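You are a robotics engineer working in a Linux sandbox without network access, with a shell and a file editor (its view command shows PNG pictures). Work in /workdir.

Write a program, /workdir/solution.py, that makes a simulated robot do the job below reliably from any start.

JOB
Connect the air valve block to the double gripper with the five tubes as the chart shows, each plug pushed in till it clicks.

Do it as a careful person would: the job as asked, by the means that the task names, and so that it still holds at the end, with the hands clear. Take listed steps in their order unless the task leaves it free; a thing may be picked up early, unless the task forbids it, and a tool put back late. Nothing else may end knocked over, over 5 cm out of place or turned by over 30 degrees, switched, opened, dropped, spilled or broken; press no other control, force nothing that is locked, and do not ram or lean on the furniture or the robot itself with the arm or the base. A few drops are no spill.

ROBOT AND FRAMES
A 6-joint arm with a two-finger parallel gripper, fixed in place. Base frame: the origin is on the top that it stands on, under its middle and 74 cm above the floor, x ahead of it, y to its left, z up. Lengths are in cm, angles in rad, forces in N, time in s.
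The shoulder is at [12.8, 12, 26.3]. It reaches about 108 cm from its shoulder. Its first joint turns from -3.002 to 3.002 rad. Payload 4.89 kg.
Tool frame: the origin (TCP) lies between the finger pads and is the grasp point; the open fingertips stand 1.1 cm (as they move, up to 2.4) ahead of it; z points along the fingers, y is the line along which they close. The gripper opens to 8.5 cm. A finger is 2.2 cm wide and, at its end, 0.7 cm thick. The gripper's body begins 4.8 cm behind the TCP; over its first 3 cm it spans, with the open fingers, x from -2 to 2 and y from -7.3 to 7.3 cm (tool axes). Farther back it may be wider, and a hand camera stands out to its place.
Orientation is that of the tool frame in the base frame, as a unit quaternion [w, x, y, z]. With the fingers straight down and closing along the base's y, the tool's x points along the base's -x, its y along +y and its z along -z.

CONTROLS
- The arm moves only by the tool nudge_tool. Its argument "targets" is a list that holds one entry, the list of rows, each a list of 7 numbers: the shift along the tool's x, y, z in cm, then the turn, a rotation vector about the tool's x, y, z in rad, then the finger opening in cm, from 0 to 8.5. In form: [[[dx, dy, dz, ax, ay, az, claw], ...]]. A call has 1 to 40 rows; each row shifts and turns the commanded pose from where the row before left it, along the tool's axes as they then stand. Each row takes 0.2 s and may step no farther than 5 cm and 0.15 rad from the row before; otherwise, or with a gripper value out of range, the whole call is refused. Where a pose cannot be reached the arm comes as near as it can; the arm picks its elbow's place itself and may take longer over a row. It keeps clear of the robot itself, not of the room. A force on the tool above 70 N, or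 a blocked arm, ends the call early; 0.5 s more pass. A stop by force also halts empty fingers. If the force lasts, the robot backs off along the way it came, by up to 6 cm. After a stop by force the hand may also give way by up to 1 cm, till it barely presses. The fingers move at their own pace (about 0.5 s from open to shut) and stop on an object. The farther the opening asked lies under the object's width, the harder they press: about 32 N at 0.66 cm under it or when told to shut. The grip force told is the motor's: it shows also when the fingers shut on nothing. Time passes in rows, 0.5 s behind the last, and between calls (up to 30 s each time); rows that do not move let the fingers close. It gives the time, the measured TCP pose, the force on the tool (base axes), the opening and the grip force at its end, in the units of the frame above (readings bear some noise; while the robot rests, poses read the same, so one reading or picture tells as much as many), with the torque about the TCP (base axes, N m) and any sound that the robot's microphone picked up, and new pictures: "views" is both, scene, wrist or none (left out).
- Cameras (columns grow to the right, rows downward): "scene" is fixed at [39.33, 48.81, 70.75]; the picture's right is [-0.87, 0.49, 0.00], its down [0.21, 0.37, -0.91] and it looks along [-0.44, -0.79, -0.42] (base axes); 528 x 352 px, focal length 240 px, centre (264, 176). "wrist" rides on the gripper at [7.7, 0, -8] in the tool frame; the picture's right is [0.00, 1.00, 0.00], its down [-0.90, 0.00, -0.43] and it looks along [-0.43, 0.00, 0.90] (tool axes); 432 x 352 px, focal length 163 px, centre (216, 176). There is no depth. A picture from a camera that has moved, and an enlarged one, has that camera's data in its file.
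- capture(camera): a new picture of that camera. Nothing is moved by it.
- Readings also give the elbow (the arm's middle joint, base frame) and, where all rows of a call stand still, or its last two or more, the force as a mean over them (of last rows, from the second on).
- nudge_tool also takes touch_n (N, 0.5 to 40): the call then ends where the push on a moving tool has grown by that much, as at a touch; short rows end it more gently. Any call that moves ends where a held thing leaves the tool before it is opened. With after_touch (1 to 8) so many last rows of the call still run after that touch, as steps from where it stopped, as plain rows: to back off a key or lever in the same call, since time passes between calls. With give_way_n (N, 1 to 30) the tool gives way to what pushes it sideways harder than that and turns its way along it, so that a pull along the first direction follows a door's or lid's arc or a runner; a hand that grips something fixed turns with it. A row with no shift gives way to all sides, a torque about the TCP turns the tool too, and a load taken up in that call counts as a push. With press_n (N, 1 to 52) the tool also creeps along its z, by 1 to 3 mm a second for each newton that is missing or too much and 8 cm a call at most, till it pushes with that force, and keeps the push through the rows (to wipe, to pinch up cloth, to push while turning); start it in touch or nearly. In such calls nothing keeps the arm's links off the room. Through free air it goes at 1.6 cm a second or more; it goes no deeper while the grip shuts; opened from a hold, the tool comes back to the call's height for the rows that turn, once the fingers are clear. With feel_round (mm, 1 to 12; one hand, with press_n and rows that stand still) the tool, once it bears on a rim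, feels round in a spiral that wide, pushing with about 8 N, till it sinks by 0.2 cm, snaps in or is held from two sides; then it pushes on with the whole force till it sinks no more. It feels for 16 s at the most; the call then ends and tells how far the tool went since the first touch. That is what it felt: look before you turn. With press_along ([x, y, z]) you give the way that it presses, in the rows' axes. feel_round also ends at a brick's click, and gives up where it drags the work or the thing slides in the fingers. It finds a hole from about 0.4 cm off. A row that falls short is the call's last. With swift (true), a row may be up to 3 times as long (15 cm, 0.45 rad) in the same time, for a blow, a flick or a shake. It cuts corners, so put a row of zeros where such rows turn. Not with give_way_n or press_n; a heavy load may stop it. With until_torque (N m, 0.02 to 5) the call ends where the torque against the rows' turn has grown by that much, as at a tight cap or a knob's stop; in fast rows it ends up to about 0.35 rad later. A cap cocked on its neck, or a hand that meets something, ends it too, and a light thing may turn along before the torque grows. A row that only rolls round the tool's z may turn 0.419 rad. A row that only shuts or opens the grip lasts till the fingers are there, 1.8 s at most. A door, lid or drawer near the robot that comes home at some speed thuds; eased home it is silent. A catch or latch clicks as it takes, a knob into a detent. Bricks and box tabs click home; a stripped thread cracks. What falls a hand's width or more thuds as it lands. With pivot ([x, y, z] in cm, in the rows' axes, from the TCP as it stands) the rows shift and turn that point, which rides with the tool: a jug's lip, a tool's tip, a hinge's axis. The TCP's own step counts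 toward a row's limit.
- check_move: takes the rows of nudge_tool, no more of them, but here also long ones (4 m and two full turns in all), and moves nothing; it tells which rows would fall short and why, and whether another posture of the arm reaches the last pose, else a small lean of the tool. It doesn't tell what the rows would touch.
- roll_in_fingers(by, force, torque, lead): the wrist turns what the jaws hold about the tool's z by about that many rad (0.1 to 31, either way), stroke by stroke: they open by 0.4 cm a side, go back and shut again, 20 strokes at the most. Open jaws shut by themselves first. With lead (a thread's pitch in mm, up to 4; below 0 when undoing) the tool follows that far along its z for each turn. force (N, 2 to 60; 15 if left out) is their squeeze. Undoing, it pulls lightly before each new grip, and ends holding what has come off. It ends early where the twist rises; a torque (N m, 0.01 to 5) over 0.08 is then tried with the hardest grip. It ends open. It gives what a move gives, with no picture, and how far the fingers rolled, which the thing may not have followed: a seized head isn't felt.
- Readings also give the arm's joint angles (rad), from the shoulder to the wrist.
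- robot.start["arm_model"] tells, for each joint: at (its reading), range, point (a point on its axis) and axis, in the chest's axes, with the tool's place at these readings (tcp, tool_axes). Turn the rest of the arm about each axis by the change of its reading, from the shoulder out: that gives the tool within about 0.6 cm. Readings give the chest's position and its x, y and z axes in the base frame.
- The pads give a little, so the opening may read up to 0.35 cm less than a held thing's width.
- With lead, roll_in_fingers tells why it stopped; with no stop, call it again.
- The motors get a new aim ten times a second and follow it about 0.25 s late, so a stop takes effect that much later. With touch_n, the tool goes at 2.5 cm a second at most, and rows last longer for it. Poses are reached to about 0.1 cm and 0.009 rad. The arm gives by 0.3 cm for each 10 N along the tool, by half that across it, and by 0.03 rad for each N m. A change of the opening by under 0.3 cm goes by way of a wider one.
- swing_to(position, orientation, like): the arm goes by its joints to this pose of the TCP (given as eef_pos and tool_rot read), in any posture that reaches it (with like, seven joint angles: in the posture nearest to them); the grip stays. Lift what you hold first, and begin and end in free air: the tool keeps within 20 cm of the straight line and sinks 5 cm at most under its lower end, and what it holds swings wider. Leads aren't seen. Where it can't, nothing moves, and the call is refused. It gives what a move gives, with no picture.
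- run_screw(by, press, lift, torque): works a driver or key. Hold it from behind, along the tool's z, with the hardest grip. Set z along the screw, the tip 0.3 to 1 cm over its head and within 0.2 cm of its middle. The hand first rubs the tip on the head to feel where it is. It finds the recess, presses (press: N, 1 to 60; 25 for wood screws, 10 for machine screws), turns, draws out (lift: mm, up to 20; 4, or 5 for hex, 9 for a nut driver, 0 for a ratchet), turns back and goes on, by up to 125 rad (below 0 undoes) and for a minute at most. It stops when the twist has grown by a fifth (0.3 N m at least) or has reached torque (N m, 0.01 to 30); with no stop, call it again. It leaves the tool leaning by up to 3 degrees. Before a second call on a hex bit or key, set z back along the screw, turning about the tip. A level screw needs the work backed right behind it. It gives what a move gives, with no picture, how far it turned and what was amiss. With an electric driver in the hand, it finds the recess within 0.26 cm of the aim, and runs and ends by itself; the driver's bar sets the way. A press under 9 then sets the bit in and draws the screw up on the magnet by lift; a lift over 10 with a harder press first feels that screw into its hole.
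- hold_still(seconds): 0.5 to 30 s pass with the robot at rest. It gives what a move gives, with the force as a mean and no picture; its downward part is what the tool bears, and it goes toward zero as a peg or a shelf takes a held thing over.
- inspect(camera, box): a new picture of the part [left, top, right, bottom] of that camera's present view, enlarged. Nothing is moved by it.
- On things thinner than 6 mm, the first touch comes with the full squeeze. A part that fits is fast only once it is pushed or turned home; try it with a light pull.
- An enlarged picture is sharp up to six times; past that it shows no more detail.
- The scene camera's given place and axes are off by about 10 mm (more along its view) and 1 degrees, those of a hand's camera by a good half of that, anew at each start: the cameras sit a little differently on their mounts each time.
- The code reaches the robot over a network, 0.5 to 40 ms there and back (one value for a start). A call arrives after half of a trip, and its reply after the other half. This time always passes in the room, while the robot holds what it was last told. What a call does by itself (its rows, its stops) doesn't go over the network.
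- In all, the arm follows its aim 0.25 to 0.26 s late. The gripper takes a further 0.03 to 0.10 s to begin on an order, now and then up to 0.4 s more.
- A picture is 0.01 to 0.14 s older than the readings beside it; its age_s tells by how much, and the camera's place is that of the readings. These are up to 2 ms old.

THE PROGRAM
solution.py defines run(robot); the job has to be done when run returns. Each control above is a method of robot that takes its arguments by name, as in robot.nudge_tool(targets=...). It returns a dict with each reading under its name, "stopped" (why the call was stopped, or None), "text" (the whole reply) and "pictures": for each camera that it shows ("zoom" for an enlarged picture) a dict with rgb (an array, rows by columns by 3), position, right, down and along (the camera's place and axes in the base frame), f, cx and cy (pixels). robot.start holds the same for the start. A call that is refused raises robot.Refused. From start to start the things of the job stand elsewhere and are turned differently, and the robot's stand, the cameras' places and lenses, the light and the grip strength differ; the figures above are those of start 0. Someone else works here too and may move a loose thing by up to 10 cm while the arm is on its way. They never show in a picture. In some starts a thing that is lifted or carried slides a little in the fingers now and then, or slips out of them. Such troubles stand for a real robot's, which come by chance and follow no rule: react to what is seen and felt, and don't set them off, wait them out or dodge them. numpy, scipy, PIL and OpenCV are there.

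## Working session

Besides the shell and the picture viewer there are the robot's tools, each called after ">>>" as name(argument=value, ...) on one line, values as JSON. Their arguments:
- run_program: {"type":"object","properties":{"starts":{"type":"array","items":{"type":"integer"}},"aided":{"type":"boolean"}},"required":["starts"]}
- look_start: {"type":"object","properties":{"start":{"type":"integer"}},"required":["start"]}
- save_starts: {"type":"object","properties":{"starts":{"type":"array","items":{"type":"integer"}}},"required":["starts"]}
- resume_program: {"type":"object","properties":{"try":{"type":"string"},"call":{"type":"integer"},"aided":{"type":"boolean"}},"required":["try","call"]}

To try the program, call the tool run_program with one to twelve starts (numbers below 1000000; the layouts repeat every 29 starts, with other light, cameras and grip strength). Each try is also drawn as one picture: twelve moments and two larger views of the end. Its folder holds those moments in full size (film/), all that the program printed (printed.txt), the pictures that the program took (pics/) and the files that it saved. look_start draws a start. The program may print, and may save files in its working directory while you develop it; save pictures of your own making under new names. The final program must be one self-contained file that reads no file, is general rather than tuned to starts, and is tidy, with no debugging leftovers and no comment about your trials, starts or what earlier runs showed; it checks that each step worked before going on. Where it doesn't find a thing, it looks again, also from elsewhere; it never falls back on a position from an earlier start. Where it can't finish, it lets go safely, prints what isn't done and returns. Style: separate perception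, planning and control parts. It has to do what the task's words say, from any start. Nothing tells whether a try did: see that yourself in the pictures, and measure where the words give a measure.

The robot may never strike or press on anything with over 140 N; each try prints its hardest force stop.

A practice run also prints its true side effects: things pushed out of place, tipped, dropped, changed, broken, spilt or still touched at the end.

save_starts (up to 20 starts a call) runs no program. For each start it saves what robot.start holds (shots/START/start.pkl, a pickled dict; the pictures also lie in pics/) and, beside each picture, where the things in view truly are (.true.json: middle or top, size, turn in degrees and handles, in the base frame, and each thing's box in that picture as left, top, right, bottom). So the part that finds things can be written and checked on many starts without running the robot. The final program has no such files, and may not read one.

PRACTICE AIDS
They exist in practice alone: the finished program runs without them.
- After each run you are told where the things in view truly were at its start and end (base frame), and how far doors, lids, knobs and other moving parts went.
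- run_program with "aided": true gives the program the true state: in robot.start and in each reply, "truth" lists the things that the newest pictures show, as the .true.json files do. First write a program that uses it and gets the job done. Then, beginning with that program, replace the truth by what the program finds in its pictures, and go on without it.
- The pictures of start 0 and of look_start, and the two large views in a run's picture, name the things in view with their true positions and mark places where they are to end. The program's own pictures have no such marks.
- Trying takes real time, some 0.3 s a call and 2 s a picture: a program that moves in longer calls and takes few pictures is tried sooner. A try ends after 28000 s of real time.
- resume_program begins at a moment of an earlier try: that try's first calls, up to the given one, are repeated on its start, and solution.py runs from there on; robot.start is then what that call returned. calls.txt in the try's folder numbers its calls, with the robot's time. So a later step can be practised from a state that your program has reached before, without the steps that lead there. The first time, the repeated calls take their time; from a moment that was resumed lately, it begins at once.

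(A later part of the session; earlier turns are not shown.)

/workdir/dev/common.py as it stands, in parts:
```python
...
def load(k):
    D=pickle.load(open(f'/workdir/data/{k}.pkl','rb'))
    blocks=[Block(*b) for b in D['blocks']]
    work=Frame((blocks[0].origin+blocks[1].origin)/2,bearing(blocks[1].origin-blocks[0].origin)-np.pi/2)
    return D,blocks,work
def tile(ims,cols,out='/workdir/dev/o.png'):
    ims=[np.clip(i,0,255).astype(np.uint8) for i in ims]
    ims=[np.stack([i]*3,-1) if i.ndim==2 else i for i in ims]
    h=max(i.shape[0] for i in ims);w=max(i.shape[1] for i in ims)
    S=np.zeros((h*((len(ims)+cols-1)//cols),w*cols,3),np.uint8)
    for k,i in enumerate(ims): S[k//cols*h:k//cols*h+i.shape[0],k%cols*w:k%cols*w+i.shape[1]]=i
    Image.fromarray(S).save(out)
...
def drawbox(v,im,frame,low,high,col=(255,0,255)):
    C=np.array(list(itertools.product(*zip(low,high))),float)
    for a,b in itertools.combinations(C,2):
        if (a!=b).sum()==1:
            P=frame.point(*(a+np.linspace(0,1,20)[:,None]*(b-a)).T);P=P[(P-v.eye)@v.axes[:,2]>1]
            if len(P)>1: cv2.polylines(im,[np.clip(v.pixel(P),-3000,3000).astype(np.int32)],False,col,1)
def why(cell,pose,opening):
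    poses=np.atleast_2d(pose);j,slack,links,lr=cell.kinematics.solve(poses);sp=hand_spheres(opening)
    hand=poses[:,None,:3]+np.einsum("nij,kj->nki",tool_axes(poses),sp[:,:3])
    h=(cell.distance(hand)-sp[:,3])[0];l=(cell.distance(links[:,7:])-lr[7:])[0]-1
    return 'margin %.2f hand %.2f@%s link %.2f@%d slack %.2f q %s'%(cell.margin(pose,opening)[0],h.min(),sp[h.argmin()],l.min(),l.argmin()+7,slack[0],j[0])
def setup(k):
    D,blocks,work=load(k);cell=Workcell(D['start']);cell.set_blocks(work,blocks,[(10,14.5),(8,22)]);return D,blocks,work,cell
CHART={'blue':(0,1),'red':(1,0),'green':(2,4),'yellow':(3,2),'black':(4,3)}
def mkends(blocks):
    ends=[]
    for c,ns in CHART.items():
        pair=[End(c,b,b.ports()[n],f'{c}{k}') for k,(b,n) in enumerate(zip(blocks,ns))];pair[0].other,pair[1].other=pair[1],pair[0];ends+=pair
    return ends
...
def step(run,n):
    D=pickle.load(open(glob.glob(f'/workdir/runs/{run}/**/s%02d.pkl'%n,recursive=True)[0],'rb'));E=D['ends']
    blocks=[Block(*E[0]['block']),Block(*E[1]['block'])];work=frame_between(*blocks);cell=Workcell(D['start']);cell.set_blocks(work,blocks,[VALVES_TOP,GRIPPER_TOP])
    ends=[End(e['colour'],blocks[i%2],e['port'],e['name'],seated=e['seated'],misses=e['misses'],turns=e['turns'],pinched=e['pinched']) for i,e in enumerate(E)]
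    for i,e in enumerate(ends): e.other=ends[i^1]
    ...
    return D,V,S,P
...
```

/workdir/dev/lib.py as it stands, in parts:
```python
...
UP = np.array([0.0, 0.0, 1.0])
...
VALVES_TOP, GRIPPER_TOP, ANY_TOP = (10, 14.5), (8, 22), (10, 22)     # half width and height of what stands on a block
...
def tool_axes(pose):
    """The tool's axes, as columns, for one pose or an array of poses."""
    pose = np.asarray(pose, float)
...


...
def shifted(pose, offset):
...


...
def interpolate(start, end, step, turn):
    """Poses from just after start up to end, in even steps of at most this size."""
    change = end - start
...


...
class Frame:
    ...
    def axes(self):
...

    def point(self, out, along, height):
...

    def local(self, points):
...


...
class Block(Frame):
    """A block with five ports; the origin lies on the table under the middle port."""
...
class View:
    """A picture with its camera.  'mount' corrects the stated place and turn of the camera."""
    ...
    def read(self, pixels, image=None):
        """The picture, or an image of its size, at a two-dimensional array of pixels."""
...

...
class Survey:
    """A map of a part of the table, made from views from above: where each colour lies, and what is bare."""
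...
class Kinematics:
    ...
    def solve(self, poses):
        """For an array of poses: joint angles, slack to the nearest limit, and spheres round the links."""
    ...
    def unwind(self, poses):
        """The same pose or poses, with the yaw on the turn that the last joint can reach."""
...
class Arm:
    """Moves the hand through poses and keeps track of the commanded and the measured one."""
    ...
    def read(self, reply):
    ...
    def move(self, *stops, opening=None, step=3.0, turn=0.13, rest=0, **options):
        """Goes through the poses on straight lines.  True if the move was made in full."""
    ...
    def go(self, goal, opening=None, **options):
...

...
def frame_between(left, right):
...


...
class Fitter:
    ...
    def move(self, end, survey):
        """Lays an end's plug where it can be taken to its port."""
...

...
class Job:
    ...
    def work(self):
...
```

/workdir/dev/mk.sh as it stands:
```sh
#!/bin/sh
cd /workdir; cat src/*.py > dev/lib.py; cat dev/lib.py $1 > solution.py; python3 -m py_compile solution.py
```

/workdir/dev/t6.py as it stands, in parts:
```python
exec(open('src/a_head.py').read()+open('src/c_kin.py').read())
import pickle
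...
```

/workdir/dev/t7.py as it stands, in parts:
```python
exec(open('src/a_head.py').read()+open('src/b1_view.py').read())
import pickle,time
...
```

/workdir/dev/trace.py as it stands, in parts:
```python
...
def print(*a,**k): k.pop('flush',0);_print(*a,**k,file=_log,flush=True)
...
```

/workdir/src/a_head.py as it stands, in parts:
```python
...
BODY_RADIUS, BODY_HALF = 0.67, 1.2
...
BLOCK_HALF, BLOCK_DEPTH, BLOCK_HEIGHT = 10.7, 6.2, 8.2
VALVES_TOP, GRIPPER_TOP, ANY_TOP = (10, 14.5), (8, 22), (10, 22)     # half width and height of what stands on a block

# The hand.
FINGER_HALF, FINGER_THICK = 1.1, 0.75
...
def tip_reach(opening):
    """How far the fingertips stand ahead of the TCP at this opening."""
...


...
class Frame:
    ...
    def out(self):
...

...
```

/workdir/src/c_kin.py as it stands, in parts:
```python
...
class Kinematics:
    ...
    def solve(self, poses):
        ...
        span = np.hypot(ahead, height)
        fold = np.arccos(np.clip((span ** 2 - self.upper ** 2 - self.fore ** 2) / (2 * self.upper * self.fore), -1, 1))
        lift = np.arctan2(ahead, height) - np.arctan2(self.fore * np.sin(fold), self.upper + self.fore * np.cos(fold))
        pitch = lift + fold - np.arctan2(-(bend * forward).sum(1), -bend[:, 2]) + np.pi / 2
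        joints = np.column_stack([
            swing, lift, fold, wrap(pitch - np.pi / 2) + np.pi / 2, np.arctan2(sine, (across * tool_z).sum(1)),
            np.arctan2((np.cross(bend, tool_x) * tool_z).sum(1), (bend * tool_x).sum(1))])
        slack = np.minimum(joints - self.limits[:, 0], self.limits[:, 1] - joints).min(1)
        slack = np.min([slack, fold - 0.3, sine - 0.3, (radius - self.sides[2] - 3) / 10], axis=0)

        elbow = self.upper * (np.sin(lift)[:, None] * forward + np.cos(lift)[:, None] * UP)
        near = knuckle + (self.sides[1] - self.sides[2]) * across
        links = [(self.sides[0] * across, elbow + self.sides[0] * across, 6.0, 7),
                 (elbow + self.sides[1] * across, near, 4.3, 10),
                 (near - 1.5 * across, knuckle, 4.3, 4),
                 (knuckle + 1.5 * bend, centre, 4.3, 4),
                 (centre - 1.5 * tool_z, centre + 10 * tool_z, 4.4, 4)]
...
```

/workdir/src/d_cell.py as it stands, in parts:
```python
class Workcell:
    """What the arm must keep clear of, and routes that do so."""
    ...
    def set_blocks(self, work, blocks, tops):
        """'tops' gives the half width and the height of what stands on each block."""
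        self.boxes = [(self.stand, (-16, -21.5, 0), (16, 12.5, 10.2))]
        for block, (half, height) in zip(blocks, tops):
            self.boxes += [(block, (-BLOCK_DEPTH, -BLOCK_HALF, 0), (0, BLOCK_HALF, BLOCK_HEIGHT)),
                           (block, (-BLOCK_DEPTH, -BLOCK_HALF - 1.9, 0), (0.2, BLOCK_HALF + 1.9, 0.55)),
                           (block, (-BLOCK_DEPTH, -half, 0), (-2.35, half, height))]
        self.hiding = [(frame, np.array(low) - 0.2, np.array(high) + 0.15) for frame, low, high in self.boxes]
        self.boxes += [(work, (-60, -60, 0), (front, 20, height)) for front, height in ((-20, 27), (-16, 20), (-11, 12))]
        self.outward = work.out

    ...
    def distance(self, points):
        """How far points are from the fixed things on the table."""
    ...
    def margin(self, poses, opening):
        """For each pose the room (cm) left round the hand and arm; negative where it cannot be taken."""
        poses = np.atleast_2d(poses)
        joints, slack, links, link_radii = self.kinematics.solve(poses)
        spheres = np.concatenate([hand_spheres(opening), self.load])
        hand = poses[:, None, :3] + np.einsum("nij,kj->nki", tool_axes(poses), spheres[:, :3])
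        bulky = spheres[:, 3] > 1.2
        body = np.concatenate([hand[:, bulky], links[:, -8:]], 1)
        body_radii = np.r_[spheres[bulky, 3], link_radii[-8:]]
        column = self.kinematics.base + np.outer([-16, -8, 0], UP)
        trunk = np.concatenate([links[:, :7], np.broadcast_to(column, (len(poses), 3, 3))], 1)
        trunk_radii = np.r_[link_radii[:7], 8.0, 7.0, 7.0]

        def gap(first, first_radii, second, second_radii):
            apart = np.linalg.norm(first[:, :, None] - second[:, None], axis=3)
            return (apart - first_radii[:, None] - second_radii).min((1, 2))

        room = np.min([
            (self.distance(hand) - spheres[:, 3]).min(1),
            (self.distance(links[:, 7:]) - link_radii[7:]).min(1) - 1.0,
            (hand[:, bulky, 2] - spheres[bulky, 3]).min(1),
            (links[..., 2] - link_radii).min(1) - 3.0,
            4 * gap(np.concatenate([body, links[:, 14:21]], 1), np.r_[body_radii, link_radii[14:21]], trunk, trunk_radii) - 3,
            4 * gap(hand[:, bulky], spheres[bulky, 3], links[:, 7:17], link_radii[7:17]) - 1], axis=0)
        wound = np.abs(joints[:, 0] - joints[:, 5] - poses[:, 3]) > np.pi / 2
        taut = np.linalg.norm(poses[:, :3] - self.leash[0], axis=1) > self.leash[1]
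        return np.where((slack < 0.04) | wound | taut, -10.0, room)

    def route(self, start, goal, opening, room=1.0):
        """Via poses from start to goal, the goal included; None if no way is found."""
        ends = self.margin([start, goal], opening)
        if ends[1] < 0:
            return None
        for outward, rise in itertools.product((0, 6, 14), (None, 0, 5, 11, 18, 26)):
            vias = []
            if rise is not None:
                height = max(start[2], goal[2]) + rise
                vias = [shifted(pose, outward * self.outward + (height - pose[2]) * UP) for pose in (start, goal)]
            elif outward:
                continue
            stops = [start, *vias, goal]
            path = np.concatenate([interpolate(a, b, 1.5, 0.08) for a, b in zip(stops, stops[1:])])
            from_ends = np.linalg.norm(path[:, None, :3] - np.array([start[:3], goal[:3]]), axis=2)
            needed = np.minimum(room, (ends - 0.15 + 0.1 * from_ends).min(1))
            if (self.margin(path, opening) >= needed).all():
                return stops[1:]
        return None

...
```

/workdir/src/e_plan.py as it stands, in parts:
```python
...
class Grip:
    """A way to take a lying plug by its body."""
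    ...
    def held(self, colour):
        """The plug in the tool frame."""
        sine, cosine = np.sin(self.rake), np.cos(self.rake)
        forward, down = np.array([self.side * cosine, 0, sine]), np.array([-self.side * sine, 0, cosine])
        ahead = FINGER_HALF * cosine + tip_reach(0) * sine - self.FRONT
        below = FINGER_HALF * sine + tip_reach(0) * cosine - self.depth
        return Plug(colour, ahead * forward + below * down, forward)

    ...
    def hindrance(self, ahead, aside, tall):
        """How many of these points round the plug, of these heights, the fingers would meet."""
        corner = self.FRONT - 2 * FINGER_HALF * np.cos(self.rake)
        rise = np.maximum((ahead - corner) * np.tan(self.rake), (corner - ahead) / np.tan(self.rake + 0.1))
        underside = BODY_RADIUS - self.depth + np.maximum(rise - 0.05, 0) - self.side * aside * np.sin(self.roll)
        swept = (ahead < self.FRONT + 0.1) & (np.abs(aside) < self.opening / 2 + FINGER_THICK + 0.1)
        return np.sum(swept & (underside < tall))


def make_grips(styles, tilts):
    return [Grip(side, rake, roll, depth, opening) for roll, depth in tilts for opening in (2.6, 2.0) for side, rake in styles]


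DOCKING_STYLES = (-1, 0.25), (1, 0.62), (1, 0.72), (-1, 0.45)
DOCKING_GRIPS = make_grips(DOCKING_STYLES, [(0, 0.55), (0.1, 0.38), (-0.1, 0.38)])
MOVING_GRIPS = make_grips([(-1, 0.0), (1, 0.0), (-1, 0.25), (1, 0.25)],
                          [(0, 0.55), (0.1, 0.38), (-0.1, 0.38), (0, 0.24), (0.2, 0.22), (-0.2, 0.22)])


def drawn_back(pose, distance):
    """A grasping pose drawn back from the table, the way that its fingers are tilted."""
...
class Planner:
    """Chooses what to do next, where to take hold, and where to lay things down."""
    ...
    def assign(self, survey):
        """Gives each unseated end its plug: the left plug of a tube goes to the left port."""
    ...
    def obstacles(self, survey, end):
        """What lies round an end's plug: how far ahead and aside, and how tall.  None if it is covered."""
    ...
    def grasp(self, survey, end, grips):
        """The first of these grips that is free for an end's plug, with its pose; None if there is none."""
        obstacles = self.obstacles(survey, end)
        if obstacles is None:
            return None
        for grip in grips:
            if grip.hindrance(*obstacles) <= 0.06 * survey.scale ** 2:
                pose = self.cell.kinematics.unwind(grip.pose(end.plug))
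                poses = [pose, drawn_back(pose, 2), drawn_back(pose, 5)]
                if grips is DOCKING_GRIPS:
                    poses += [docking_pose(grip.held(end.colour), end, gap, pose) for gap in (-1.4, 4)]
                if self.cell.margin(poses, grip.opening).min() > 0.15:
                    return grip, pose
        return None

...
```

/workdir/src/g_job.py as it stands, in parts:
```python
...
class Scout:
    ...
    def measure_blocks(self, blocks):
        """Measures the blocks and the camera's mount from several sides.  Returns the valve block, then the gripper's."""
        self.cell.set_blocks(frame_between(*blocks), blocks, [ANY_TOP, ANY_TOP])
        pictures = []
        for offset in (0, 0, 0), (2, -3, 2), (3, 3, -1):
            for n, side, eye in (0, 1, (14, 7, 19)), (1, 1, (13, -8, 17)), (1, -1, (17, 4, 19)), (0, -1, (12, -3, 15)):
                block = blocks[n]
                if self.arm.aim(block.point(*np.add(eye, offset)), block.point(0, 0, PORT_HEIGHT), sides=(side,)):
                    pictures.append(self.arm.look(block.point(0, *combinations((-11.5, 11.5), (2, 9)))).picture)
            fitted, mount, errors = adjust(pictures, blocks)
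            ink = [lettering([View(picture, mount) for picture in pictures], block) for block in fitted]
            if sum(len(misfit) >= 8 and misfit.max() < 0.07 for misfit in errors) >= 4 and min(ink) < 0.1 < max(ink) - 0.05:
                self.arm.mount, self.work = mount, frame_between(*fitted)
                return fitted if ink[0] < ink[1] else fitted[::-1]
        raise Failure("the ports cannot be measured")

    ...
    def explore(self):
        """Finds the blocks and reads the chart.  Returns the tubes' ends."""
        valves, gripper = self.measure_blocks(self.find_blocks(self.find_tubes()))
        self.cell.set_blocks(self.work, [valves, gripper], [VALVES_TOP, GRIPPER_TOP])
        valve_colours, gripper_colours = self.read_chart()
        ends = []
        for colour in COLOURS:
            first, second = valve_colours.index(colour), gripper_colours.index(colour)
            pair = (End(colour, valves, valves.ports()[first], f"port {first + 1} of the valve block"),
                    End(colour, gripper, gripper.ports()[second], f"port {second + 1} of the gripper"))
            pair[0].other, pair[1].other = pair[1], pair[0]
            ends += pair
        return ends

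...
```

View /workdir/dev/o.png

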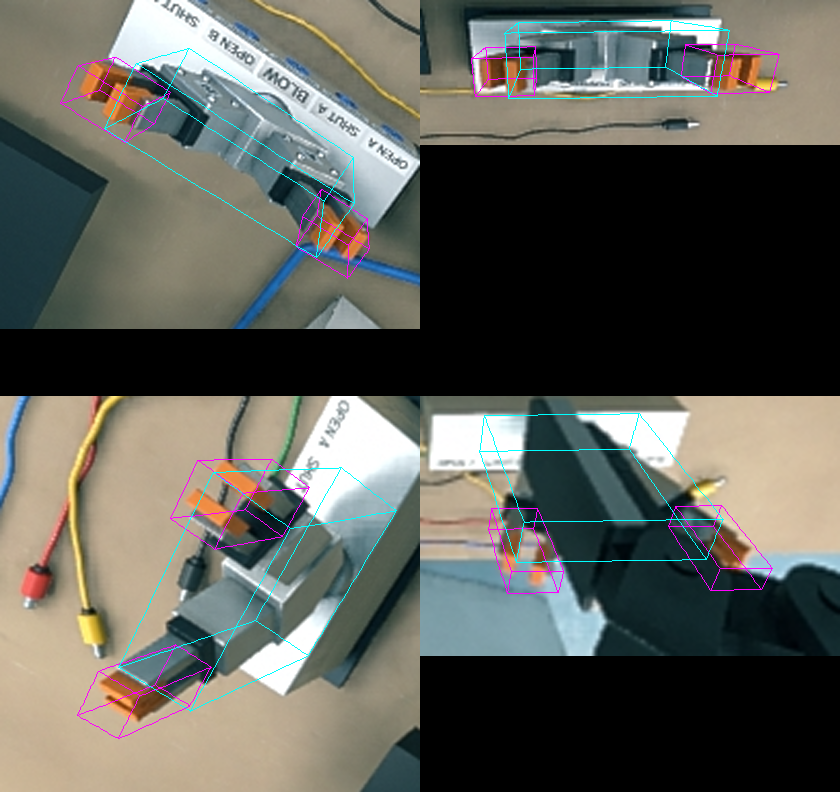

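```bash
cd /workdir && grep -n -B6 -A1 "out of reach" runs/015_start*/trace.txt | cut -c1-230 | head -40; head -5 runs/015_start16/calls.txt | cut -c1-200; grep -i "reach" runs/015_start16/calls.txt | head | cut -c1-300
```

```text
runs/015_start16/trace.txt-87-[409 814s] close_on  -> None w 1.32 F [0.12 0.22 0.53]
runs/015_start16/trace.txt-88-(-0.75 4N)(-0.90 8N)(-1.00 11N)     [419]  heard: snap
runs/015_start16/trace.txt-89-(-1.31 9N)(-1.32 -3N)(-1.31 -6N)(-1.25 -9N)[424 844s] stands_pull  -> True w 1.32 F [-3.2  3.1 -0.4]
runs/015_start16/trace.txt-90-[424 844s] push_home  -> True w 1.32 F [-3.2  3.1 -0.4]
runs/015_start16/trace.txt-91-== step 19 [432 859s] green1 @[11.89 35.18] 1.92 connect | unseen []
runs/015_start16/trace.txt-92-   grasp green1 @[11.91 35.17] 1.89 G(1 0.62 0.0 0.55 2.6) [12.34 33.84  2.73 -1.25  0.62  0.  ]
runs/015_start16/trace.txt:93:Trying again: a move was cut short: out of reach.
runs/015_start16/trace.txt-94-== step 20 [441 875s] blue0 @[ 19.23 -41.12] -1.57 connect | unseen []
--
runs/015_start18/trace.txt-73-(-1.41 11N)(-1.40 -3N)(-1.41 -6N)(-1.41 -7N)[355 766s] stands_pull  -> True w 1.37 F [-3.   0.9  0.7]
runs/015_start18/trace.txt-74-[355 766s] push_home  -> True w 1.37 F [-3.   0.9  0.7]
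runs/015_start18/trace.txt-75-== step 13 [363 780s] black1 @[ 1.97 28.98] 1.57 move | unseen []
runs/015_start18/trace.txt-76-   grasp black1 @[ 1.97 28.93] 1.59 G(-1 0.00 0.0 0.55 2.0) [ 1.97 28.73  2.54  1.59 -0.    0.  ]
runs/015_start18/trace.txt-77-[370 794s] close_on  -> None w 1.37 F [-0.09 -0.19 -0.03]
runs/015_start18/trace.txt-78-[370 794s] laying_pose  -> [ 5.5  35.8   2.54  1.57 -0.    0.  ] 
runs/015_start18/trace.txt:79:Trying again: a move was cut short: out of reach.
runs/015_start18/trace.txt-80-== step 14 [380 816s] black1 @[ 4.65 33.04] 1.40 connect | unseen []
--
runs/015_start5/trace.txt:1:Stopped: a move was cut short: out of reach.
--
runs/015_start9/trace.txt-61-   grasp green1 @[16.46 34.1 ] 1.77 G(1 0.62 0.0 0.55 2.6) [16.73 32.72  2.73 -1.37  0.62  0.  ]
runs/015_start9/trace.txt-62-[322 652s] close_on  -> None w 1.32 F [ 0.3  -0.22  0.37]
runs/015_start9/trace.txt-63-(-0.67 3N)(-0.82 6N)(-0.89 9N)(-1.15 9N)     [333]  heard: snap
runs/015_start9/trace.txt-64-(-1.38 10N)(-1.37 -1N)(-1.40 -6N)(-1.36 -9N)[337 680s] stands_pull  -> True w 1.32 F [-2.5  2.1  1.5]
runs/015_start9/trace.txt-65-[337 680s] push_home  -> True w 1.32 F [-2.5  2.1  1.5]
runs/015_start9/trace.txt-66-== step 12 [345 691s] blue0 @[ 18.03 -35.61] -1.57 connect | unseen []
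runs/015_start9/trace.txt:67:Trying again: a move was cut short: out of reach.
runs/015_start9/trace.txt-68-== step 13 [352 710s] blue0 @[ 18.04 -35.56] -1.57 connect | unseen []
1 4.8 s nudge_tool
2 4.8 s inspect
3 4.8 s inspect
4 11.5 s nudge_tool
5 11.5 s inspect
```

```bash
cd /workdir && cat > dev/t26.py <<'E'
from common import *
for run in ('015_start16','015_start18','015_start9'):
    D,V,S,P=step(run,1);print((round(D['start']['eef_pos'][0],1),),':',[(b.origin.round(3).tolist(),round(float(b.angle),4)) for b in (P.ends[0].block,P.ends[1].block)],P.work.local(P.cell.kinematics.base))
E
cd dev; python3 t26.py
```

```text
(34.2,) : [([29.593, -58.999, 0.0], 0.002), ([29.573, -29.004, 0.0], 0.0023)] [-23.57  44.03  26.3 ]
(44.3,) : [([24.435, -63.962, 0.0], 0.0018), ([24.407, -33.964, 0.0], 0.0022)] [-18.52  48.99  26.33]
(29.1,) : [([29.53, -58.999, 0.0], 0.0003), ([29.572, -28.994, 0.0], 0.0046)] [-23.61  43.98  26.28]
```

```bash
cd /workdir && cat > dev/h2.py <<'E'

def run(robot):
    cell=Workcell(robot.start);arm=Arm(robot,cell)
    blocks=[Block(np.array([29.58,-59,0]),0.),Block(np.array([29.58,-29,0]),0.)];work=frame_between(*blocks)
    cell.set_blocks(work,blocks,[VALVES_TOP,GRIPPER_TOP])
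    def rows_of(stops):
        path=np.concatenate([[stops[0]]]+[interpolate(a,b,6,.3) for a,b in zip(stops,stops[1:])]);axes=tool_axes(path)
        shifts=np.einsum("nji,nj->ni",axes[:-1],np.diff(path[:,:3],axis=0));turns=Rotation.from_matrix(axes[:-1].transpose(0,2,1)@axes[1:]).as_rotvec()
        return path,np.column_stack([shifts,turns,np.full(len(shifts),2.6)]).tolist()
    arm.move(shifted(arm.commanded,8*UP));arm.go(cell.kinematics.unwind([*work.point(20,20,35),-1.57,0,0]))
    rng=np.random.default_rng(0);log=[];shown=0
    for n in range(3000):
        if len(log)>=420: break
        if n%2: p=[*work.point(rng.uniform(-2,22),rng.uniform(22,50),rng.uniform(2,25)),rng.uniform(-3.2,3.2),rng.uniform(-.8,.8),rng.uniform(-.3,.3)]
        else: p=[*work.point(rng.uniform(10,22),rng.uniform(-50,-30),rng.uniform(2,25)),rng.uniform(-3.2,3.2),rng.uniform(-.8,.8),rng.uniform(-.3,.3)]
        g=cell.kinematics.unwind(p);m=cell.margin(g,2.6)[0]
        if n%2==0 and not 0.05<cell.kinematics.solve(g[None])[0][0,2]<0.7: continue
        if n%2 and m>0 and rng.random()<.3: continue
        if n%2 and m<0 and rng.random()<.7: continue
        path,rows=rows_of([arm.commanded,g])
        if len(rows)>40: continue
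        r=robot.check_move(targets=[rows]);log.append((path,r['text']))
        if shown<3: print({k:v for k,v in r.items()});shown+=1
    import pickle;pickle.dump(log,open('log.pkl','wb'))
E
sh dev/mk.sh dev/h2.py
```

```text
(no output)
```

>>> run_program(starts=[16], aided=true)

```text
start 16: the program ran to its end; ended at 19 s after 422 calls; force stops 0; side effects: none; picture: runs/016_start16/film.png
truly, at the start (base frame, cm): blue air tube middle [32.1, -57.3, 0.4]; blue tube plug middle [35.7, -87.8, 0.7], turned -175.0 degrees; blue tube plug middle [30.4, -26.8, 0.7], turned -3.0 degrees; red air tube middle [45.1, -40.8, 0.3]; red tube plug middle [44.0, -71.5, 0.7], turned -1.0 degrees; red tube plug middle [46.2, -10.0, 0.7], turned 177.0 degrees; green air tube middle [40.2, -48.9, 0.3]; green tube plug middle [38.8, -79.6, 0.7], turned 175.0 degrees; green tube plug middle [41.6, -18.2, 0.7], turned -3.0 degrees; yellow air tube middle [38.0, -33.6, 0.3]; yellow tube plug middle [37.2, -64.4, 0.7], turned 178.0 degrees; yellow tube plug middle [38.9, -2.9, 0.7], turned -2.0 degrees; black air tube middle [35.4, -42.9, 0.3]; black tube plug middle [38.2, -73.3, 0.7], turned 13.0 degrees; black tube plug middle [33.6, -12.3, 0.7], turned -177.0 degrees
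truly, at the end (base frame, cm): blue air tube middle [32.1, -57.3, 0.4]; blue tube plug middle [30.4, -26.8, 0.7], turned -3.0 degrees; red air tube middle [45.1, -40.8, 0.3]; red tube plug middle [46.2, -10.0, 0.7], turned 177.0 degrees; green air tube middle [40.2, -48.9, 0.3]; green tube plug middle [41.6, -18.2, 0.7], turned -3.0 degrees; yellow air tube middle [38.0, -33.6, 0.3]; yellow tube plug middle [38.9, -2.9, 0.7], turned -2.0 degrees; black air tube middle [35.4, -42.9, 0.3]; black tube plug middle [33.6, -12.3, 0.7], turned -177.0 degrees
3], 'yaw': 13.0, 'tilt': 90, 'foot_top_z': [-0.1, 1.5]}, {'name': 'black tube plug', 'centre': [33.6, -12.3, 0.7], 'size': [1.4, 1.4, 4.3], 'yaw': -177.0, 'tilt': 90, 'foot_top_z': [-0.1, 1.5]}], 'pictures': {}}
{'stopped': None, 'text': 'every row is in reach', 'every row is in reach': '', 'truth': [{'name': 'blue air tube', 'centre': [32.1, -57.3, 0.4], 'corners': [[30.2, -28.7, 0.7], [35.5, -85.9, 0.7], [35.5, -85.9, 0.7], [30.2, -28.7, 0.7]], 'top_z': 0.8}, {'name': 'blue tube plug', 'centre': [35.7, -87.8, 0.7], 'size': [1.4, 1.4, 4.3], 'yaw': -175.0, 'tilt': 90, 'foot_top_z': [-0.1, 1.5]}, {'name': 'blue tube plug', 'centre': [30.4, -26.8, 0.7], 'size': [1.4, 1.4, 4.3], 'yaw': -3.0, 'tilt': 90, 'foot_top_z': [-0.1, 1.5]}, {'name': 'red air tube', 'centre': [45.1, -40.8, 0.3], 'corners': [[44.0, -69.5, 0.7], [44.0, -69.5, 0.7], [46.1, -12.0, 0.7], [46.1, -12.0, 0.7]], 'top_z': 0.7}, {'name': 'red tube plug', 'centre': [44.0, -71.5, 0.7], 'size': [1.4, 1.4, 4.3], 'yaw': -1.0, 'tilt': 90, 'foot_top_z': [0.0, 1.4]}, {'name': 'red tube plug', 'centre': [46.2, -10.0, 0.7], 'size': [1.4, 1.4, 4.3], 'yaw': 177.0, 'tilt': 90, 'foot_top_z': [0.0, 1.4]}, {'name': 'green air tube', 'centre': [40.2, -48.9, 0.3], 'corners': [[39.0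, -77.7, 0.7], [39.0, -77.7, 0.7], [41.6, -20.1, 0.7], [41.6, -20.1, 0.7]], 'top_z': 0.7}, {'name': 'green tube plug', 'centre': [38.8, -79.6, 0.7], 'size': [1.4, 1.4, 4.3], 'yaw': 175.0, 'tilt': 90, 'foot_top_z': [-0.1, 1.5]}, {'name': 'green tube plug', 'centre': [41.6, -18.2, 0.7], 'size': [1.4, 1.4, 4.3], 'yaw': -3.0, 'tilt': 90, 'foot_top_z': [-0.1, 1.5]}, {'name': 'yellow air tube', 'centre': [38.0, -33.6, 0.3], 'corners': [[37.3, -62.4, 0.7], [37.3, -62.4, 0.7], [38.9, -4.8, 0.7], [38.9, -4.8, 0.7]], 'top_z': 0.7}, {'name': 'yellow tube plug', 'centre': [37.2, -64.4, 0.7], 'size': [1.4, 1.4, 4.3], 'yaw': 178.0, 'tilt': 90, 'foot_top_z': [-0.1, 1.5]}, {'name': 'yellow tube plug', 'centre': [38.9, -2.9, 0.7], 'size': [1.4, 1.4, 4.3], 'yaw': -2.0, 'tilt': 90, 'foot_top_z': [-0.1, 1.5]}, {'name': 'black air tube', 'centre': [35.4, -42.9, 0.3], 'corners': [[33.7, -14.3, 0.7], [37.7, -71.5, 0.7], [37.7, -71.5, 0.7], [33.7, -14.3, 0.7]], 'top_z': 0.7}, {'name': 'black tube plug', 'centre': [38.2, -73.3, 0.7], 'size': [1.4, 1.4, 4.3], 'yaw': 13.0, 'tilt': 90, 'foot_top_z': [-0.1, 1.5]}, {'name': 'black tube plug', 'centre': [33.6, -12.3, 0.7], 'size': [1.4, 1.4, 4.3], 'yaw': -177.0, 'tilt': 90, 'foot_top_z': [-0.1, 1.5]}], 'pictures': {}}
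```

```bash
cd /workdir && cat > dev/t26.py <<'E'
from common import *
import re,collections
log=pickle.load(open(glob.glob('/workdir/runs/016_start16/**/log.pkl',recursive=True)[0],'rb'))
D,V,S,P=step('015_start16',1);cell=P.cell
c=collections.Counter(re.sub(r'-?\d+\.?\d*','N',t.splitlines()[0])[:140] for p,t in log)
for k,v in c.most_common(8): print(v,k)
print([t for p,t in log if 'every row' not in t][0])
E
cd dev; python3 t26.py
```

```text
390 every row is in reach
15 would fall short: row N (row N: the arm would meet the robot's body; short by N cm and N rad; no clear posture reaches the last pose from he
4 would fall short: row N, N, N (row N: the arm would meet the robot's body; short by N cm and N rad; no clear posture reaches the last pose f
3 would fall short: row N (row N: the arm would meet the robot's body; short by N cm and N rad; another posture of the arm reaches the last po
2 would fall short: row N (row N: joint N at its end (N is at the shoulder); short by N cm and N rad; another posture of the arm reaches the l
2 would fall short: row N, N, N, N (row N: the arm would meet the robot's body; short by N cm and N rad; no clear posture reaches the last pos
2 would fall short: row N, N (row N: the arm would meet the robot's body; short by N cm and N rad; another posture of the arm reaches the last
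1 would fall short: row N (row N: joint N at its end (N is at the shoulder); short by N cm and N rad; no clear posture reaches the last pose f
would fall short: row 10 (row 10: the arm would meet the robot's body; short by 2.5 cm and 0.175 rad; another posture of the arm reaches the last pose)
```

```bash
cd /workdir && cat > dev/t26.py <<'E'
from common import *
import re,collections
log=pickle.load(open(glob.glob('/workdir/runs/016_start16/**/log.pkl',recursive=True)[0],'rb'))
D,V,S,P=step('015_start16',1);cell=P.cell;W=P.work
okm=[]
for p,t in log:
    j,sl,L,R=cell.kinematics.solve(p)
    if 'every row' in t: okm.append((j[:,2].min(),j[:,2].max(),cell.margin(p,2.6).min()));continue
    n=int(re.search(r'row (\d+)',t).group(1));m=cell.margin(p[n],2.6)[0]
    print('%.1f'%m,W.local(p[n,:3]).round(0),j[n],t.split(': ',2)[2][:60].replace('the arm would meet the ',''))
okm=np.array(okm);print(np.sort(okm[:,0])[:10],np.sort(okm[:,1])[-10:],(okm[:,2]<0).mean())
E
cd dev; python3 t26.py
```

```text
-10.0 [13. 42. 15.] [-0.76 -0.01  2.89  3.27  1.13  2.91] robot's body; short by 2.5 cm and 0.1
-10.0 [ 1. 42. 14.] [-0.92 -0.74  2.88  2.23  1.35  0.31] robot's body; short by 4.1 cm and 0.0
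2.3 [ 2. 41.  9.] [-0.73 -0.16  2.8   2.61  1.52 -2.08] robot's body; short by 1.4 cm and 0.1
-10.0 [12. 49. 18.] [-0.05 -0.1   2.48  2.49  1.86  3.13] joint 6 at its end (1 is at the shoulder); short by 0.8 cm a
-10.0 [ 1. 46.  8.] [-1.03 -0.2   2.9   2.4   1.21  0.5 ] robot's body; short by 4.8 cm and 0.0
-10.0 [10. 31. 14.] [-0.89  0.05  2.83  3.32  1.38 -0.71] robot's body; short by 1.4 cm and 0.0
5.8 [15. 41. 20.] [-0.46 -0.1   2.79  3.32  1.52  0.26] robot's body; short by 0.4 cm and 0.0
1.9 [11. 41.  6.] [-0.18  1.01  2.75  4.41  2.01  0.95] robot's body; short by 3.4 cm and 0.0
-10.0 [ 1. 37.  6.] [-0.53  0.33  2.89  3.4   1.86  0.27] robot's body; short by 4.2 cm and 0.0
-10.0 [-2. 48. 21.] [-1.02 -1.26  2.7   1.43  1.28  1.57] robot's body; short by 5.3 cm and 0.1
9.8 [ 1. 46. 19.] [-0.93 -0.98  2.77  1.79  1.25 -2.56] robot's body; short by 1.5 cm and 0.1
-10.0 [ 9. 30. 14.] [-1.09 -0.07  2.86  3.12  1.18  2.18] robot's body; short by 1.5 cm and 0.1
-10.0 [ 4. 45. 16.] [-0.2  -0.24  2.91  3.1   1.88 -2.4 ] robot's body; short by 2.6 cm and 0.2
-10.0 [ 21. -30.   8.] [-1.26  1.22  0.56  1.6   1.31  3.12] joint 6 at its end (1 is at the shoulder); short by 1.2 cm a
-10.0 [-2. 25. 15.] [-1.34 -0.46  2.91  2.8   1.42  0.06] robot's body; short by 3.7 cm and 0.0
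-10.0 [ 3. 31. 19.] [-1.14 -0.77  2.89  2.54  1.34  2.34] robot's body; short by 3.0 cm and 0.2
-0.2 [ 6. 43. 17.] [-0.7  -0.59  2.82  2.5   1.37  1.93] robot's body; short by 1.7 cm and 0.0
-3.2 [-1. 34. 22.] [-1.76 -1.06  2.66  1.3   1.13  0.91] robot's body; short by 3.1 cm and 0.1
3.0 [-0. 46. 16.] [ 0.08 -0.28  2.8   2.63  2.15 -1.62] robot's body; short by 0.6 cm and 0.0
5.0 [ 8. 30.  5.] [-0.76  0.61  2.79  3.8   1.65  2.61] robot's body; short by 2.9 cm and 0.1
-10.0 [-0. 48.  2.] [-0.15  0.45  2.84  3.28  1.8   0.69] robot's body; short by 5.6 cm and 0.0
2.8 [ 5. 39.  8.] [-0.58  0.1   2.8   3.04  1.66  2.37] robot's body; short by 0.7 cm and 0.0
-10.0 [ 3. 23. 19.] [-1.22 -0.32  2.89  3.13  1.4  -3.06] robot's body; short by 1.5 cm and 0.2
-10.0 [ 7. 34.  4.] [-0.73  0.61  2.84  3.74  1.58  1.99] robot's body; short by 4.6 cm and 0.1
-10.0 [ 1. 41.  9.] [-0.98  0.15  2.54  1.97  1.35 -3.1 ] joint 6 at its end (1 is at the shoulder); short by 0.6 cm a
-10.0 [12. 33. 12.] [-0.9   0.37  2.9   3.77  1.25 -0.17] robot's body; short by 3.8 cm and 0.1
-1.0 [-1. 24. 18.] [-1.36 -0.6   2.79  2.46  1.4   1.79] robot's body; short by 0.6 cm and 0.0
3.9 [ 6. 45.  8.] [-0.07  0.39  2.81  3.47  1.99  0.85] robot's body; short by 3.1 cm and 0.0
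-10.0 [ 4. 42. 13.] [-1.25 -0.57  2.9   2.11  1.04  1.24] robot's body; short by 3.3 cm and 0.1
-10.0 [ 8. 32. 14.] [-0.7   0.08  2.87  3.47  1.68 -0.05] robot's body; short by 2.2 cm and 0.0
[0.08 0.09 0.1  0.14 0.16 0.16 0.17 0.2  0.2  0.2 ] [2.74 2.75 2.75 2.75 2.76 2.76 2.76 2.76 2.77 2.78] 0.1
```

```bash
cd /workdir && cat > dev/t26.py <<'E'
from common import *
ims=[]
for k in range(20):
    D,blocks,work,cell=setup(k);p=D['start']['pictures']['scene'];v=View(p);im=p['rgb'].copy()
    drawbox(v,im,work,(0,-40,0),(23,40,0.1));ims.append(cv2.resize(im,None,fx=.55,fy=.55,interpolation=cv2.INTER_AREA))
    print(k,work.local(v.eye).round(0),work.local(np.array(D['start']['eef_pos'])).round(0),end=' | ')
tile(ims,5)
E
cd dev; python3 t26.py
```

```text
0 [10. 93. 71.] [19. 35. 40.] | 1 [ 16. 113.  71.] [-5. -8. 39.] | 2 [ 16. 113.  55.] [26. 22. 42.] | 3 [16. 88. 55.] [-13. -14.  35.] | 4 [ 11. 108.  55.] [24. 21. 36.] | 5 [ -3. -21.  54.] [-29. -12.  36.] | 6 [10. -1. 70.] [ 6. 23. 37.] | 7 [-2. 98. 70.] [25. 24. 38.] | 8 [11. 93. 55.] [ -5. -11.  43.] | 9 [ 10. 108.  55.] [-0. 10. 34.] | 10 [ 11. 113.  55.] [29. 33. 43.] | 11 [ -3. -16.  70.] [-29.  -7.  44.] | 12 [ -3. 103.  70.] [21. 24. 37.] | 13 [41. 73. 55.] [24. 23. 36.] | 14 [ 10. -16.  70.] [-23. -22.  38.] | 15 [11. 93. 55.] [24. 27. 34.] | 16 [ 10. 108.  71.] [ 5. -2. 42.] | 17 [ 10. -20.  54.] [-26.  -3.  35.] | 18 [ 16. 113.  55.] [20.  5. 39.] | 19 [11. 88. 55.] [11. 11. 39.] | 
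```

View /workdir/dev/o.png

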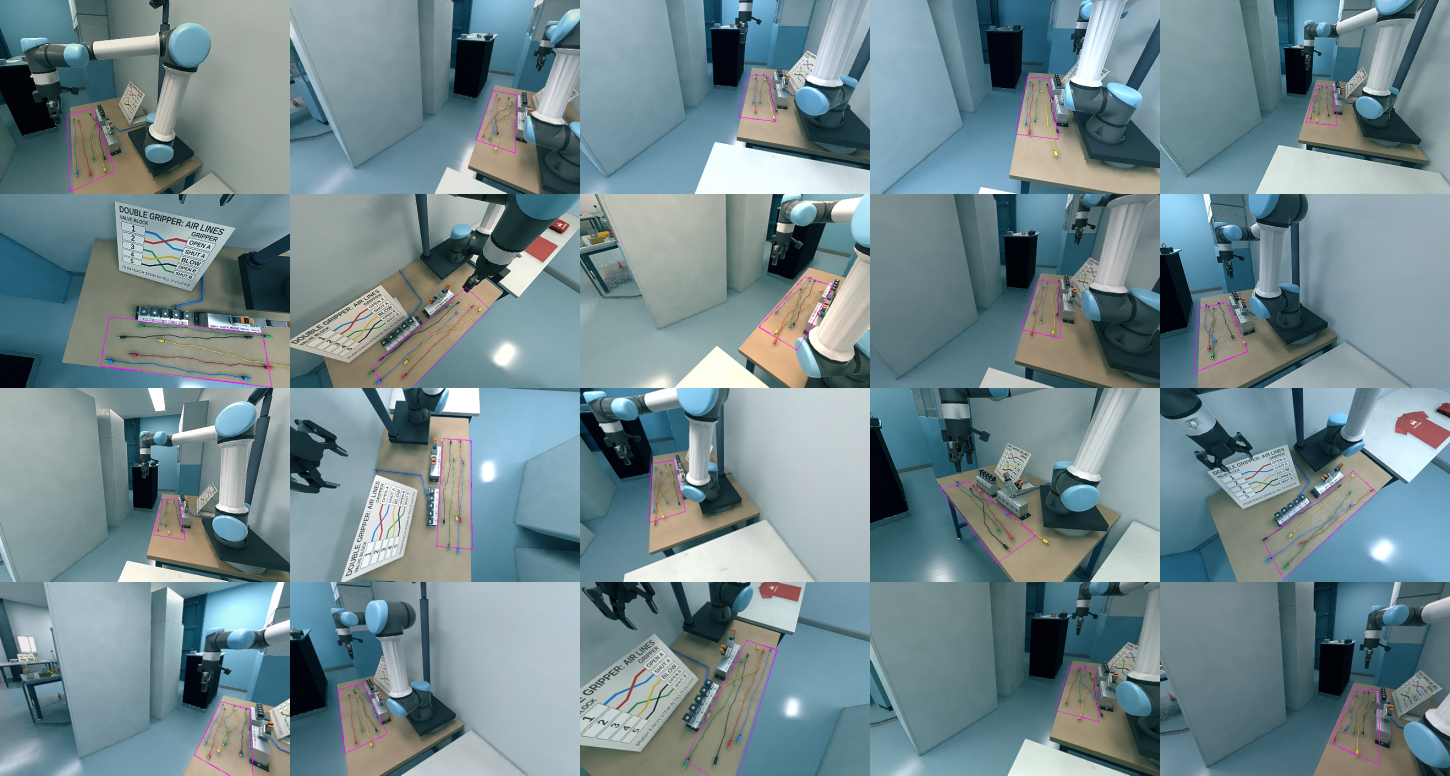

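```bash
cd /workdir && cp -r src src_015 && python3 - <<'E'
import re
def sub(f,a,b):
    s=open(f).read();assert s.count(a)==1,(f,a,s.count(a));open(f,'w').write(s.replace(a,b))
sub('src/a_head.py','''VALVES_TOP, GRIPPER_TOP, ANY_TOP = (10, 14.5), (8, 22), (10, 22)     # half width and height of what stands on a block
''','''
# What stands on the blocks, as boxes in a block's frame.
VALVES = [((-BLOCK_DEPTH, -10, 0), (-2.35, 10, 14.5))]
DOUBLE_GRIPPER = [((-BLOCK_DEPTH, -6.5, 0), (-2.35, 6.5, 19)), ((-5.2, -8, 16), (-3.2, -4.6, 21.8)), ((-5.2, 4.6, 16), (-3.2, 8, 21.8))]
''')
sub('src/c_kin.py','fold - 0.3, sine - 0.3','fold - 0.2, 2.75 - fold, sine - 0.3')
sub('src/d_cell.py','''        """'tops' gives the half width and the height of what stands on each block."""
''','''        """'tops' gives the boxes that stand on each block."""
''')
sub('src/d_cell.py','''        for block, (half, height) in zip(blocks, tops):
            self.boxes += [(block, (-BLOCK_DEPTH, -BLOCK_HALF, 0), (0, BLOCK_HALF, BLOCK_HEIGHT)),
                           (block, (-BLOCK_DEPTH, -BLOCK_HALF - 1.9, 0), (0.2, BLOCK_HALF + 1.9, 0.55)),
                           (block, (-BLOCK_DEPTH, -half, 0), (-2.35, half, height))]
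''','''        body = (-BLOCK_DEPTH, -BLOCK_HALF, 0), (0, BLOCK_HALF, BLOCK_HEIGHT)
        foot = (-BLOCK_DEPTH, -BLOCK_HALF - 1.9, 0), (0.2, BLOCK_HALF + 1.9, 0.55)
        self.boxes += [(block, *box) for block, top in zip(blocks, tops) for box in (body, foot, *top)]
''')
sub('src/d_cell.py','''            (self.distance(links[:, 7:]) - link_radii[7:]).min(1) - 1.0,
''','''            (self.distance(links[:, 7:17]) - link_radii[7:17]).min(1) - 2.6,
            (self.distance(links[:, 17:]) - link_radii[17:]).min(1) - 1.0,
''')
sub('src/d_cell.py','''            4 * gap(hand[:, bulky], spheres[bulky, 3], links[:, 7:17], link_radii[7:17]) - 1], axis=0)
        wound = np.abs(joints[:, 0] - joints[:, 5] - poses[:, 3]) > np.pi / 2
        taut = np.linalg.norm(poses[:, :3] - self.leash[0], axis=1) > self.leash[1]
        return np.where((slack < 0.04) | wound | taut, -10.0, room)
''','''            4 * gap(hand[:, bulky], spheres[bulky, 3], links[:, 7:17], link_radii[7:17]) - 1,
            50 * (slack - 0.035),
            self.leash[1] - np.linalg.norm(poses[:, :3] - self.leash[0], axis=1)], axis=0)
        wound = np.abs(joints[:, 0] - joints[:, 5] - poses[:, 3]) > np.pi / 2
        return np.where(wound, -100.0, room)
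''')
sub('src/d_cell.py','''            needed = np.minimum(room, (ends - 0.15 + 0.1 * from_ends).min(1))
''','''            needed = np.maximum(ends - 0.15 + 0.1 * from_ends, np.minimum(ends - 0.15 + 0.3 * from_ends, 0))
            needed = np.minimum(room, needed.min(1))
''')
sub('src/g_job.py','[ANY_TOP, ANY_TOP]','[VALVES + DOUBLE_GRIPPER] * 2')
sub('src/g_job.py','[VALVES_TOP, GRIPPER_TOP]','[VALVES, DOUBLE_GRIPPER]')
sub('dev/common.py','[(10,14.5),(8,22)]','[VALVES,DOUBLE_GRIPPER]')
sub('dev/common.py','[VALVES_TOP,GRIPPER_TOP]','[VALVES,DOUBLE_GRIPPER]')
sub('dev/common.py','(cell.distance(links[:,7:])-lr[7:])[0]-1','(cell.distance(links[:,7:])-lr[7:])[0]-1-1.6*(np.arange(7,29)<17)')
sub('src/e_plan.py','''        sine, cosine = np.sin(self.rake), np.cos(self.rake)
        forward, down = np.array([self.side * cosine, 0, sine]), np.array([-self.side * sine, 0, cosine])
        ahead = FINGER_HALF * cosine + tip_reach(0) * sine - self.FRONT
        below = FINGER_HALF * sine + tip_reach(0) * cosine - self.depth
''','''        sine, cosine = np.sin(self.rake), np.cos(self.rake)
        forward, down = np.array([self.side * cosine, 0, sine]), np.array([-self.side * sine, 0, cosine])
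        ahead = np.copysign(FINGER_HALF * cosine - self.FRONT, self.rake) + tip_reach(0) * sine
        below = FINGER_HALF * abs(sine) + tip_reach(0) * cosine - self.depth
''')
sub('src/e_plan.py','''        corner = self.FRONT - 2 * FINGER_HALF * np.cos(self.rake)
        rise = np.maximum((ahead - corner) * np.tan(self.rake), (corner - ahead) / np.tan(self.rake + 0.1))
        underside = BODY_RADIUS - self.depth + np.maximum(rise - 0.05, 0) - self.side * aside * np.sin(self.roll)
        swept = (ahead < self.FRONT + 0.1) & (np.abs(aside) < self.opening / 2 + FINGER_THICK + 0.1)
        return np.sum(swept & (underside < tall))
''','''        ahead, rake = np.copysign(1, self.rake) * ahead, abs(self.rake)
        corner = self.FRONT - 2 * FINGER_HALF * np.cos(rake)
        rise = np.maximum((ahead - corner) * np.tan(rake), (corner - ahead) / np.tan(rake + 0.1))
        sag = self.side * aside * np.tan(self.roll)
        underside = BODY_RADIUS - self.depth + np.maximum(rise - 0.05, 0) - sag
        reach = (self.opening / 2 + FINGER_THICK) * np.cos(self.roll) + 0.1 + (sag > 0) * tall * abs(np.tan(self.roll))
        return np.sum((ahead < self.FRONT + 0.1) & (np.abs(aside) < reach) & (underside < tall))
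''')
sub('src/e_plan.py','''def make_grips(styles, tilts):
    return [Grip(side, rake, roll, depth, opening) for roll, depth in tilts for opening in (2.6, 2.0) for side, rake in styles]


DOCKING_STYLES = (-1, 0.25), (1, 0.62), (1, 0.72), (-1, 0.45)
DOCKING_GRIPS = make_grips(DOCKING_STYLES, [(0, 0.55), (0.1, 0.38), (-0.1, 0.38)])
MOVING_GRIPS = make_grips([(-1, 0.0), (1, 0.0), (-1, 0.25), (1, 0.25)],
                          [(0, 0.55), (0.1, 0.38), (-0.1, 0.38), (0, 0.24), (0.2, 0.22), (-0.2, 0.22)])
''','''def make_grips(styles, tilts, openings=(2.6, 2.0)):
    """Grips for each side and rake, with each size of roll, either way, and its depth."""
    return [Grip(side, rake, roll, depth, opening) for size, depth in tilts for roll in sorted({size, -size})
            for opening in openings for side, rake in styles]


UPRIGHT = [(-1, 0.0), (1, 0.0)]
RAKED = [(side, rake) for rake in (0.25, -0.25, 0.5, -0.5) for side in (-1, 1)]
DOCKING_GRIPS = make_grips([(-1, 0.25), (1, 0.62), (1, 0.72), (-1, 0.45)], [(0, 0.55), (0.1, 0.38)])
MOVING_GRIPS = (make_grips(UPRIGHT + RAKED, [(0, 0.55), (0.1, 0.42)])
                + make_grips(UPRIGHT + RAKED[:4], [(0.2, 0.33)], [2.0])
                + make_grips(UPRIGHT, [(0, 0.24), (0.3, 0.22), (0.4, 0.1), (0.5, -0.02)], [2.0]))
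''')
sub('src/e_plan.py','''poses = [pose, drawn_back(pose, 2), drawn_back(pose, 5)]''','''poses = [drawn_back(pose, distance) for distance in (0, 2, 4.5, 7)]''')
E
sh dev/mk.sh; cat > dev/t17.py <<'E'
from common import *
import collections;C=collections.Counter()
for k in range(20):
    D,blocks,work,cell=setup(k);t=time.time()
    S=Survey([View(p,D['mount']) for p in D['top']],work,(-6,27),(-52,52),cell.hiding)
    ends=mkends(blocks);P=Planner(cell,work,ends);P.assign(S);out=[]
    for e in ends:
        g=e.plug and P.grasp(S,e,DOCKING_GRIPS)
        if g: C[g[0].side,g[0].rake,abs(g[0].roll)]+=1;continue
        g=e.plug and P.grasp(S,e,MOVING_GRIPS);w=e.plug and tuple(work.local(e.plug.centre)[:2].round(1).tolist())
        if g: out.append('%s%s m(%d,%.2f,%.1f,%.2f)'%(e.name,w,g[0].side,g[0].rake,g[0].roll,g[0].depth))
        else: out.append('%s%s DRAG%s'%(e.name,w,'cov' if e.plug and P.obstacles(S,e) is None else ''))
    print(k,'%.1f'%(time.time()-t),' '.join(out))
print(C)
E
cd dev; python3 t17.py
```

```text
0 4.7 green0(-0.9, -35.1) m(-1,0.00,-0.1,0.42) green1(10.3, 24.1) m(-1,-0.50,0.0,0.55) yellow0(1.7, -23.5) DRAG black1(4.0, 27.7) m(-1,0.00,0.0,0.55)
1 5.5 blue1(12.6, 26.2) DRAG green0(3.2, -23.3) m(-1,0.00,-0.3,0.22) green1(14.8, 34.8) m(-1,0.00,0.0,0.55) black1(10.7, 27.6) DRAG
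2 4.5 green1(11.4, 23.4) m(-1,-0.25,0.0,0.55) yellow0(7.2, -20.0) m(-1,0.00,0.0,0.24) black1(0.6, 32.9) m(1,0.25,0.0,0.55)
3 6.0 green1(12.6, 25.4) m(-1,0.50,0.0,0.55) yellow1(2.3, 47.8) m(1,0.00,-0.4,0.10) black0(2.2, -27.9) m(-1,-0.25,0.0,0.55) black1(-0.2, 32.7) m(1,0.00,-0.5,-0.02)
4 3.6 green1(12.3, 30.6) m(-1,-0.25,-0.1,0.42) black1(4.3, 31.9) m(-1,0.25,0.0,0.55)
5 4.6 green0(2.7, -24.2) m(-1,0.00,-0.4,0.10) black1(2.6, 27.7) m(1,0.00,-0.2,0.33)
6 5.7 blue1(10.0, 20.8) m(-1,0.25,0.0,0.55) green1(2.4, 19.3) DRAG black0(-0.1, -33.3) m(-1,0.00,-0.1,0.42) black1(5.3, 26.8) m(-1,-0.25,0.0,0.55)
7 5.3 green1(7.2, 28.0) DRAG yellow0(2.9, -22.5) m(-1,0.00,-0.4,0.10) yellow1(11.7, 37.6) m(-1,-0.25,0.0,0.55) black1(6.2, 25.1) m(-1,0.00,0.0,0.24)
8 5.3 yellow0(3.4, -21.0) m(-1,0.00,-0.3,0.22) black0(0.5, -38.9) m(-1,0.00,-0.1,0.42) black1(3.0, 21.7) m(1,0.00,-0.5,-0.02)
9 5.8 blue1(14.6, 23.7) DRAG green1(16.3, 36.3) m(-1,0.00,0.0,0.55) yellow0(2.1, -25.4) m(-1,0.00,-0.5,-0.02) yellow1(1.1, 35.3) m(1,0.25,-0.1,0.42) black1(5.7, 26.1) m(-1,-0.25,0.0,0.55)
10 4.1 yellow1(9.9, 37.9) m(-1,0.00,0.0,0.55) black0(4.6, -27.2) m(-1,0.00,0.0,0.55) black1(0.1, 32.8) m(1,0.25,0.0,0.55)
11 4.5 red0(15.9, -23.2) m(-1,0.00,-0.5,-0.02) green1(10.6, 21.0) m(-1,-0.50,0.0,0.55) black0(4.8, -24.7) m(-1,-0.50,0.0,0.55)
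12 3.8 black1(3.0, 31.2) m(1,0.25,-0.2,0.33)
13 6.5 blue1(3.0, 18.3) DRAG red0(2.9, -26.4) m(-1,-0.50,0.0,0.55) red1(11.9, 33.5) m(1,0.25,-0.1,0.42) yellow0(2.8, -15.5) DRAG yellow1(1.4, 45.1) m(1,0.00,-0.5,-0.02)
14 4.7 blue1(17.7, 18.7) m(-1,0.00,0.0,0.24) black0(0.3, -38.6) m(-1,0.00,-0.1,0.42) black1(2.9, 22.0) DRAG
15 4.7 green1(10.8, 22.0) m(-1,0.50,-0.1,0.42) black1(3.2, 24.0) DRAG
16 4.5 blue1(1.0, 17.0) DRAGcov green1(12.1, 25.4) m(-1,0.50,0.0,0.55) yellow0(7.7, -19.8) m(-1,-0.50,0.1,0.42) yellow1(9.3, 40.9) m(-1,0.00,0.0,0.55) black1(4.2, 31.3) m(-1,0.25,0.0,0.55)
17 7.1 green1(4.1, 20.7) m(1,0.25,-0.2,0.33) yellow0(0.9, -18.6) DRAG black1(6.0, 26.6) m(-1,0.00,0.0,0.55)
18 4.8 blue1(2.5, 15.3) DRAGcov green1(10.7, 24.0) m(1,0.25,-0.2,0.33) yellow0(3.0, -17.8) DRAG black0(5.1, -26.1) m(-1,-0.25,0.0,0.55) black1(-0.9, 34.2) m(1,0.25,-0.2,0.33)
19 5.6 blue1(16.0, 25.6) m(-1,-0.25,0.0,0.55) green1(11.0, 25.5) m(-1,-0.50,0.0,0.55) yellow0(1.3, -20.8) DRAG black1(6.2, 24.0) m(-1,0.25,0.0,0.55)
Counter({(-1, 0.25, 0): 61, (1, 0.62, 0): 31, (1, 0.62, 0.1): 21, (-1, 0.25, 0.1): 15, (-1, 0.45, 0.1): 2, (1, 0.72, 0): 1})
```

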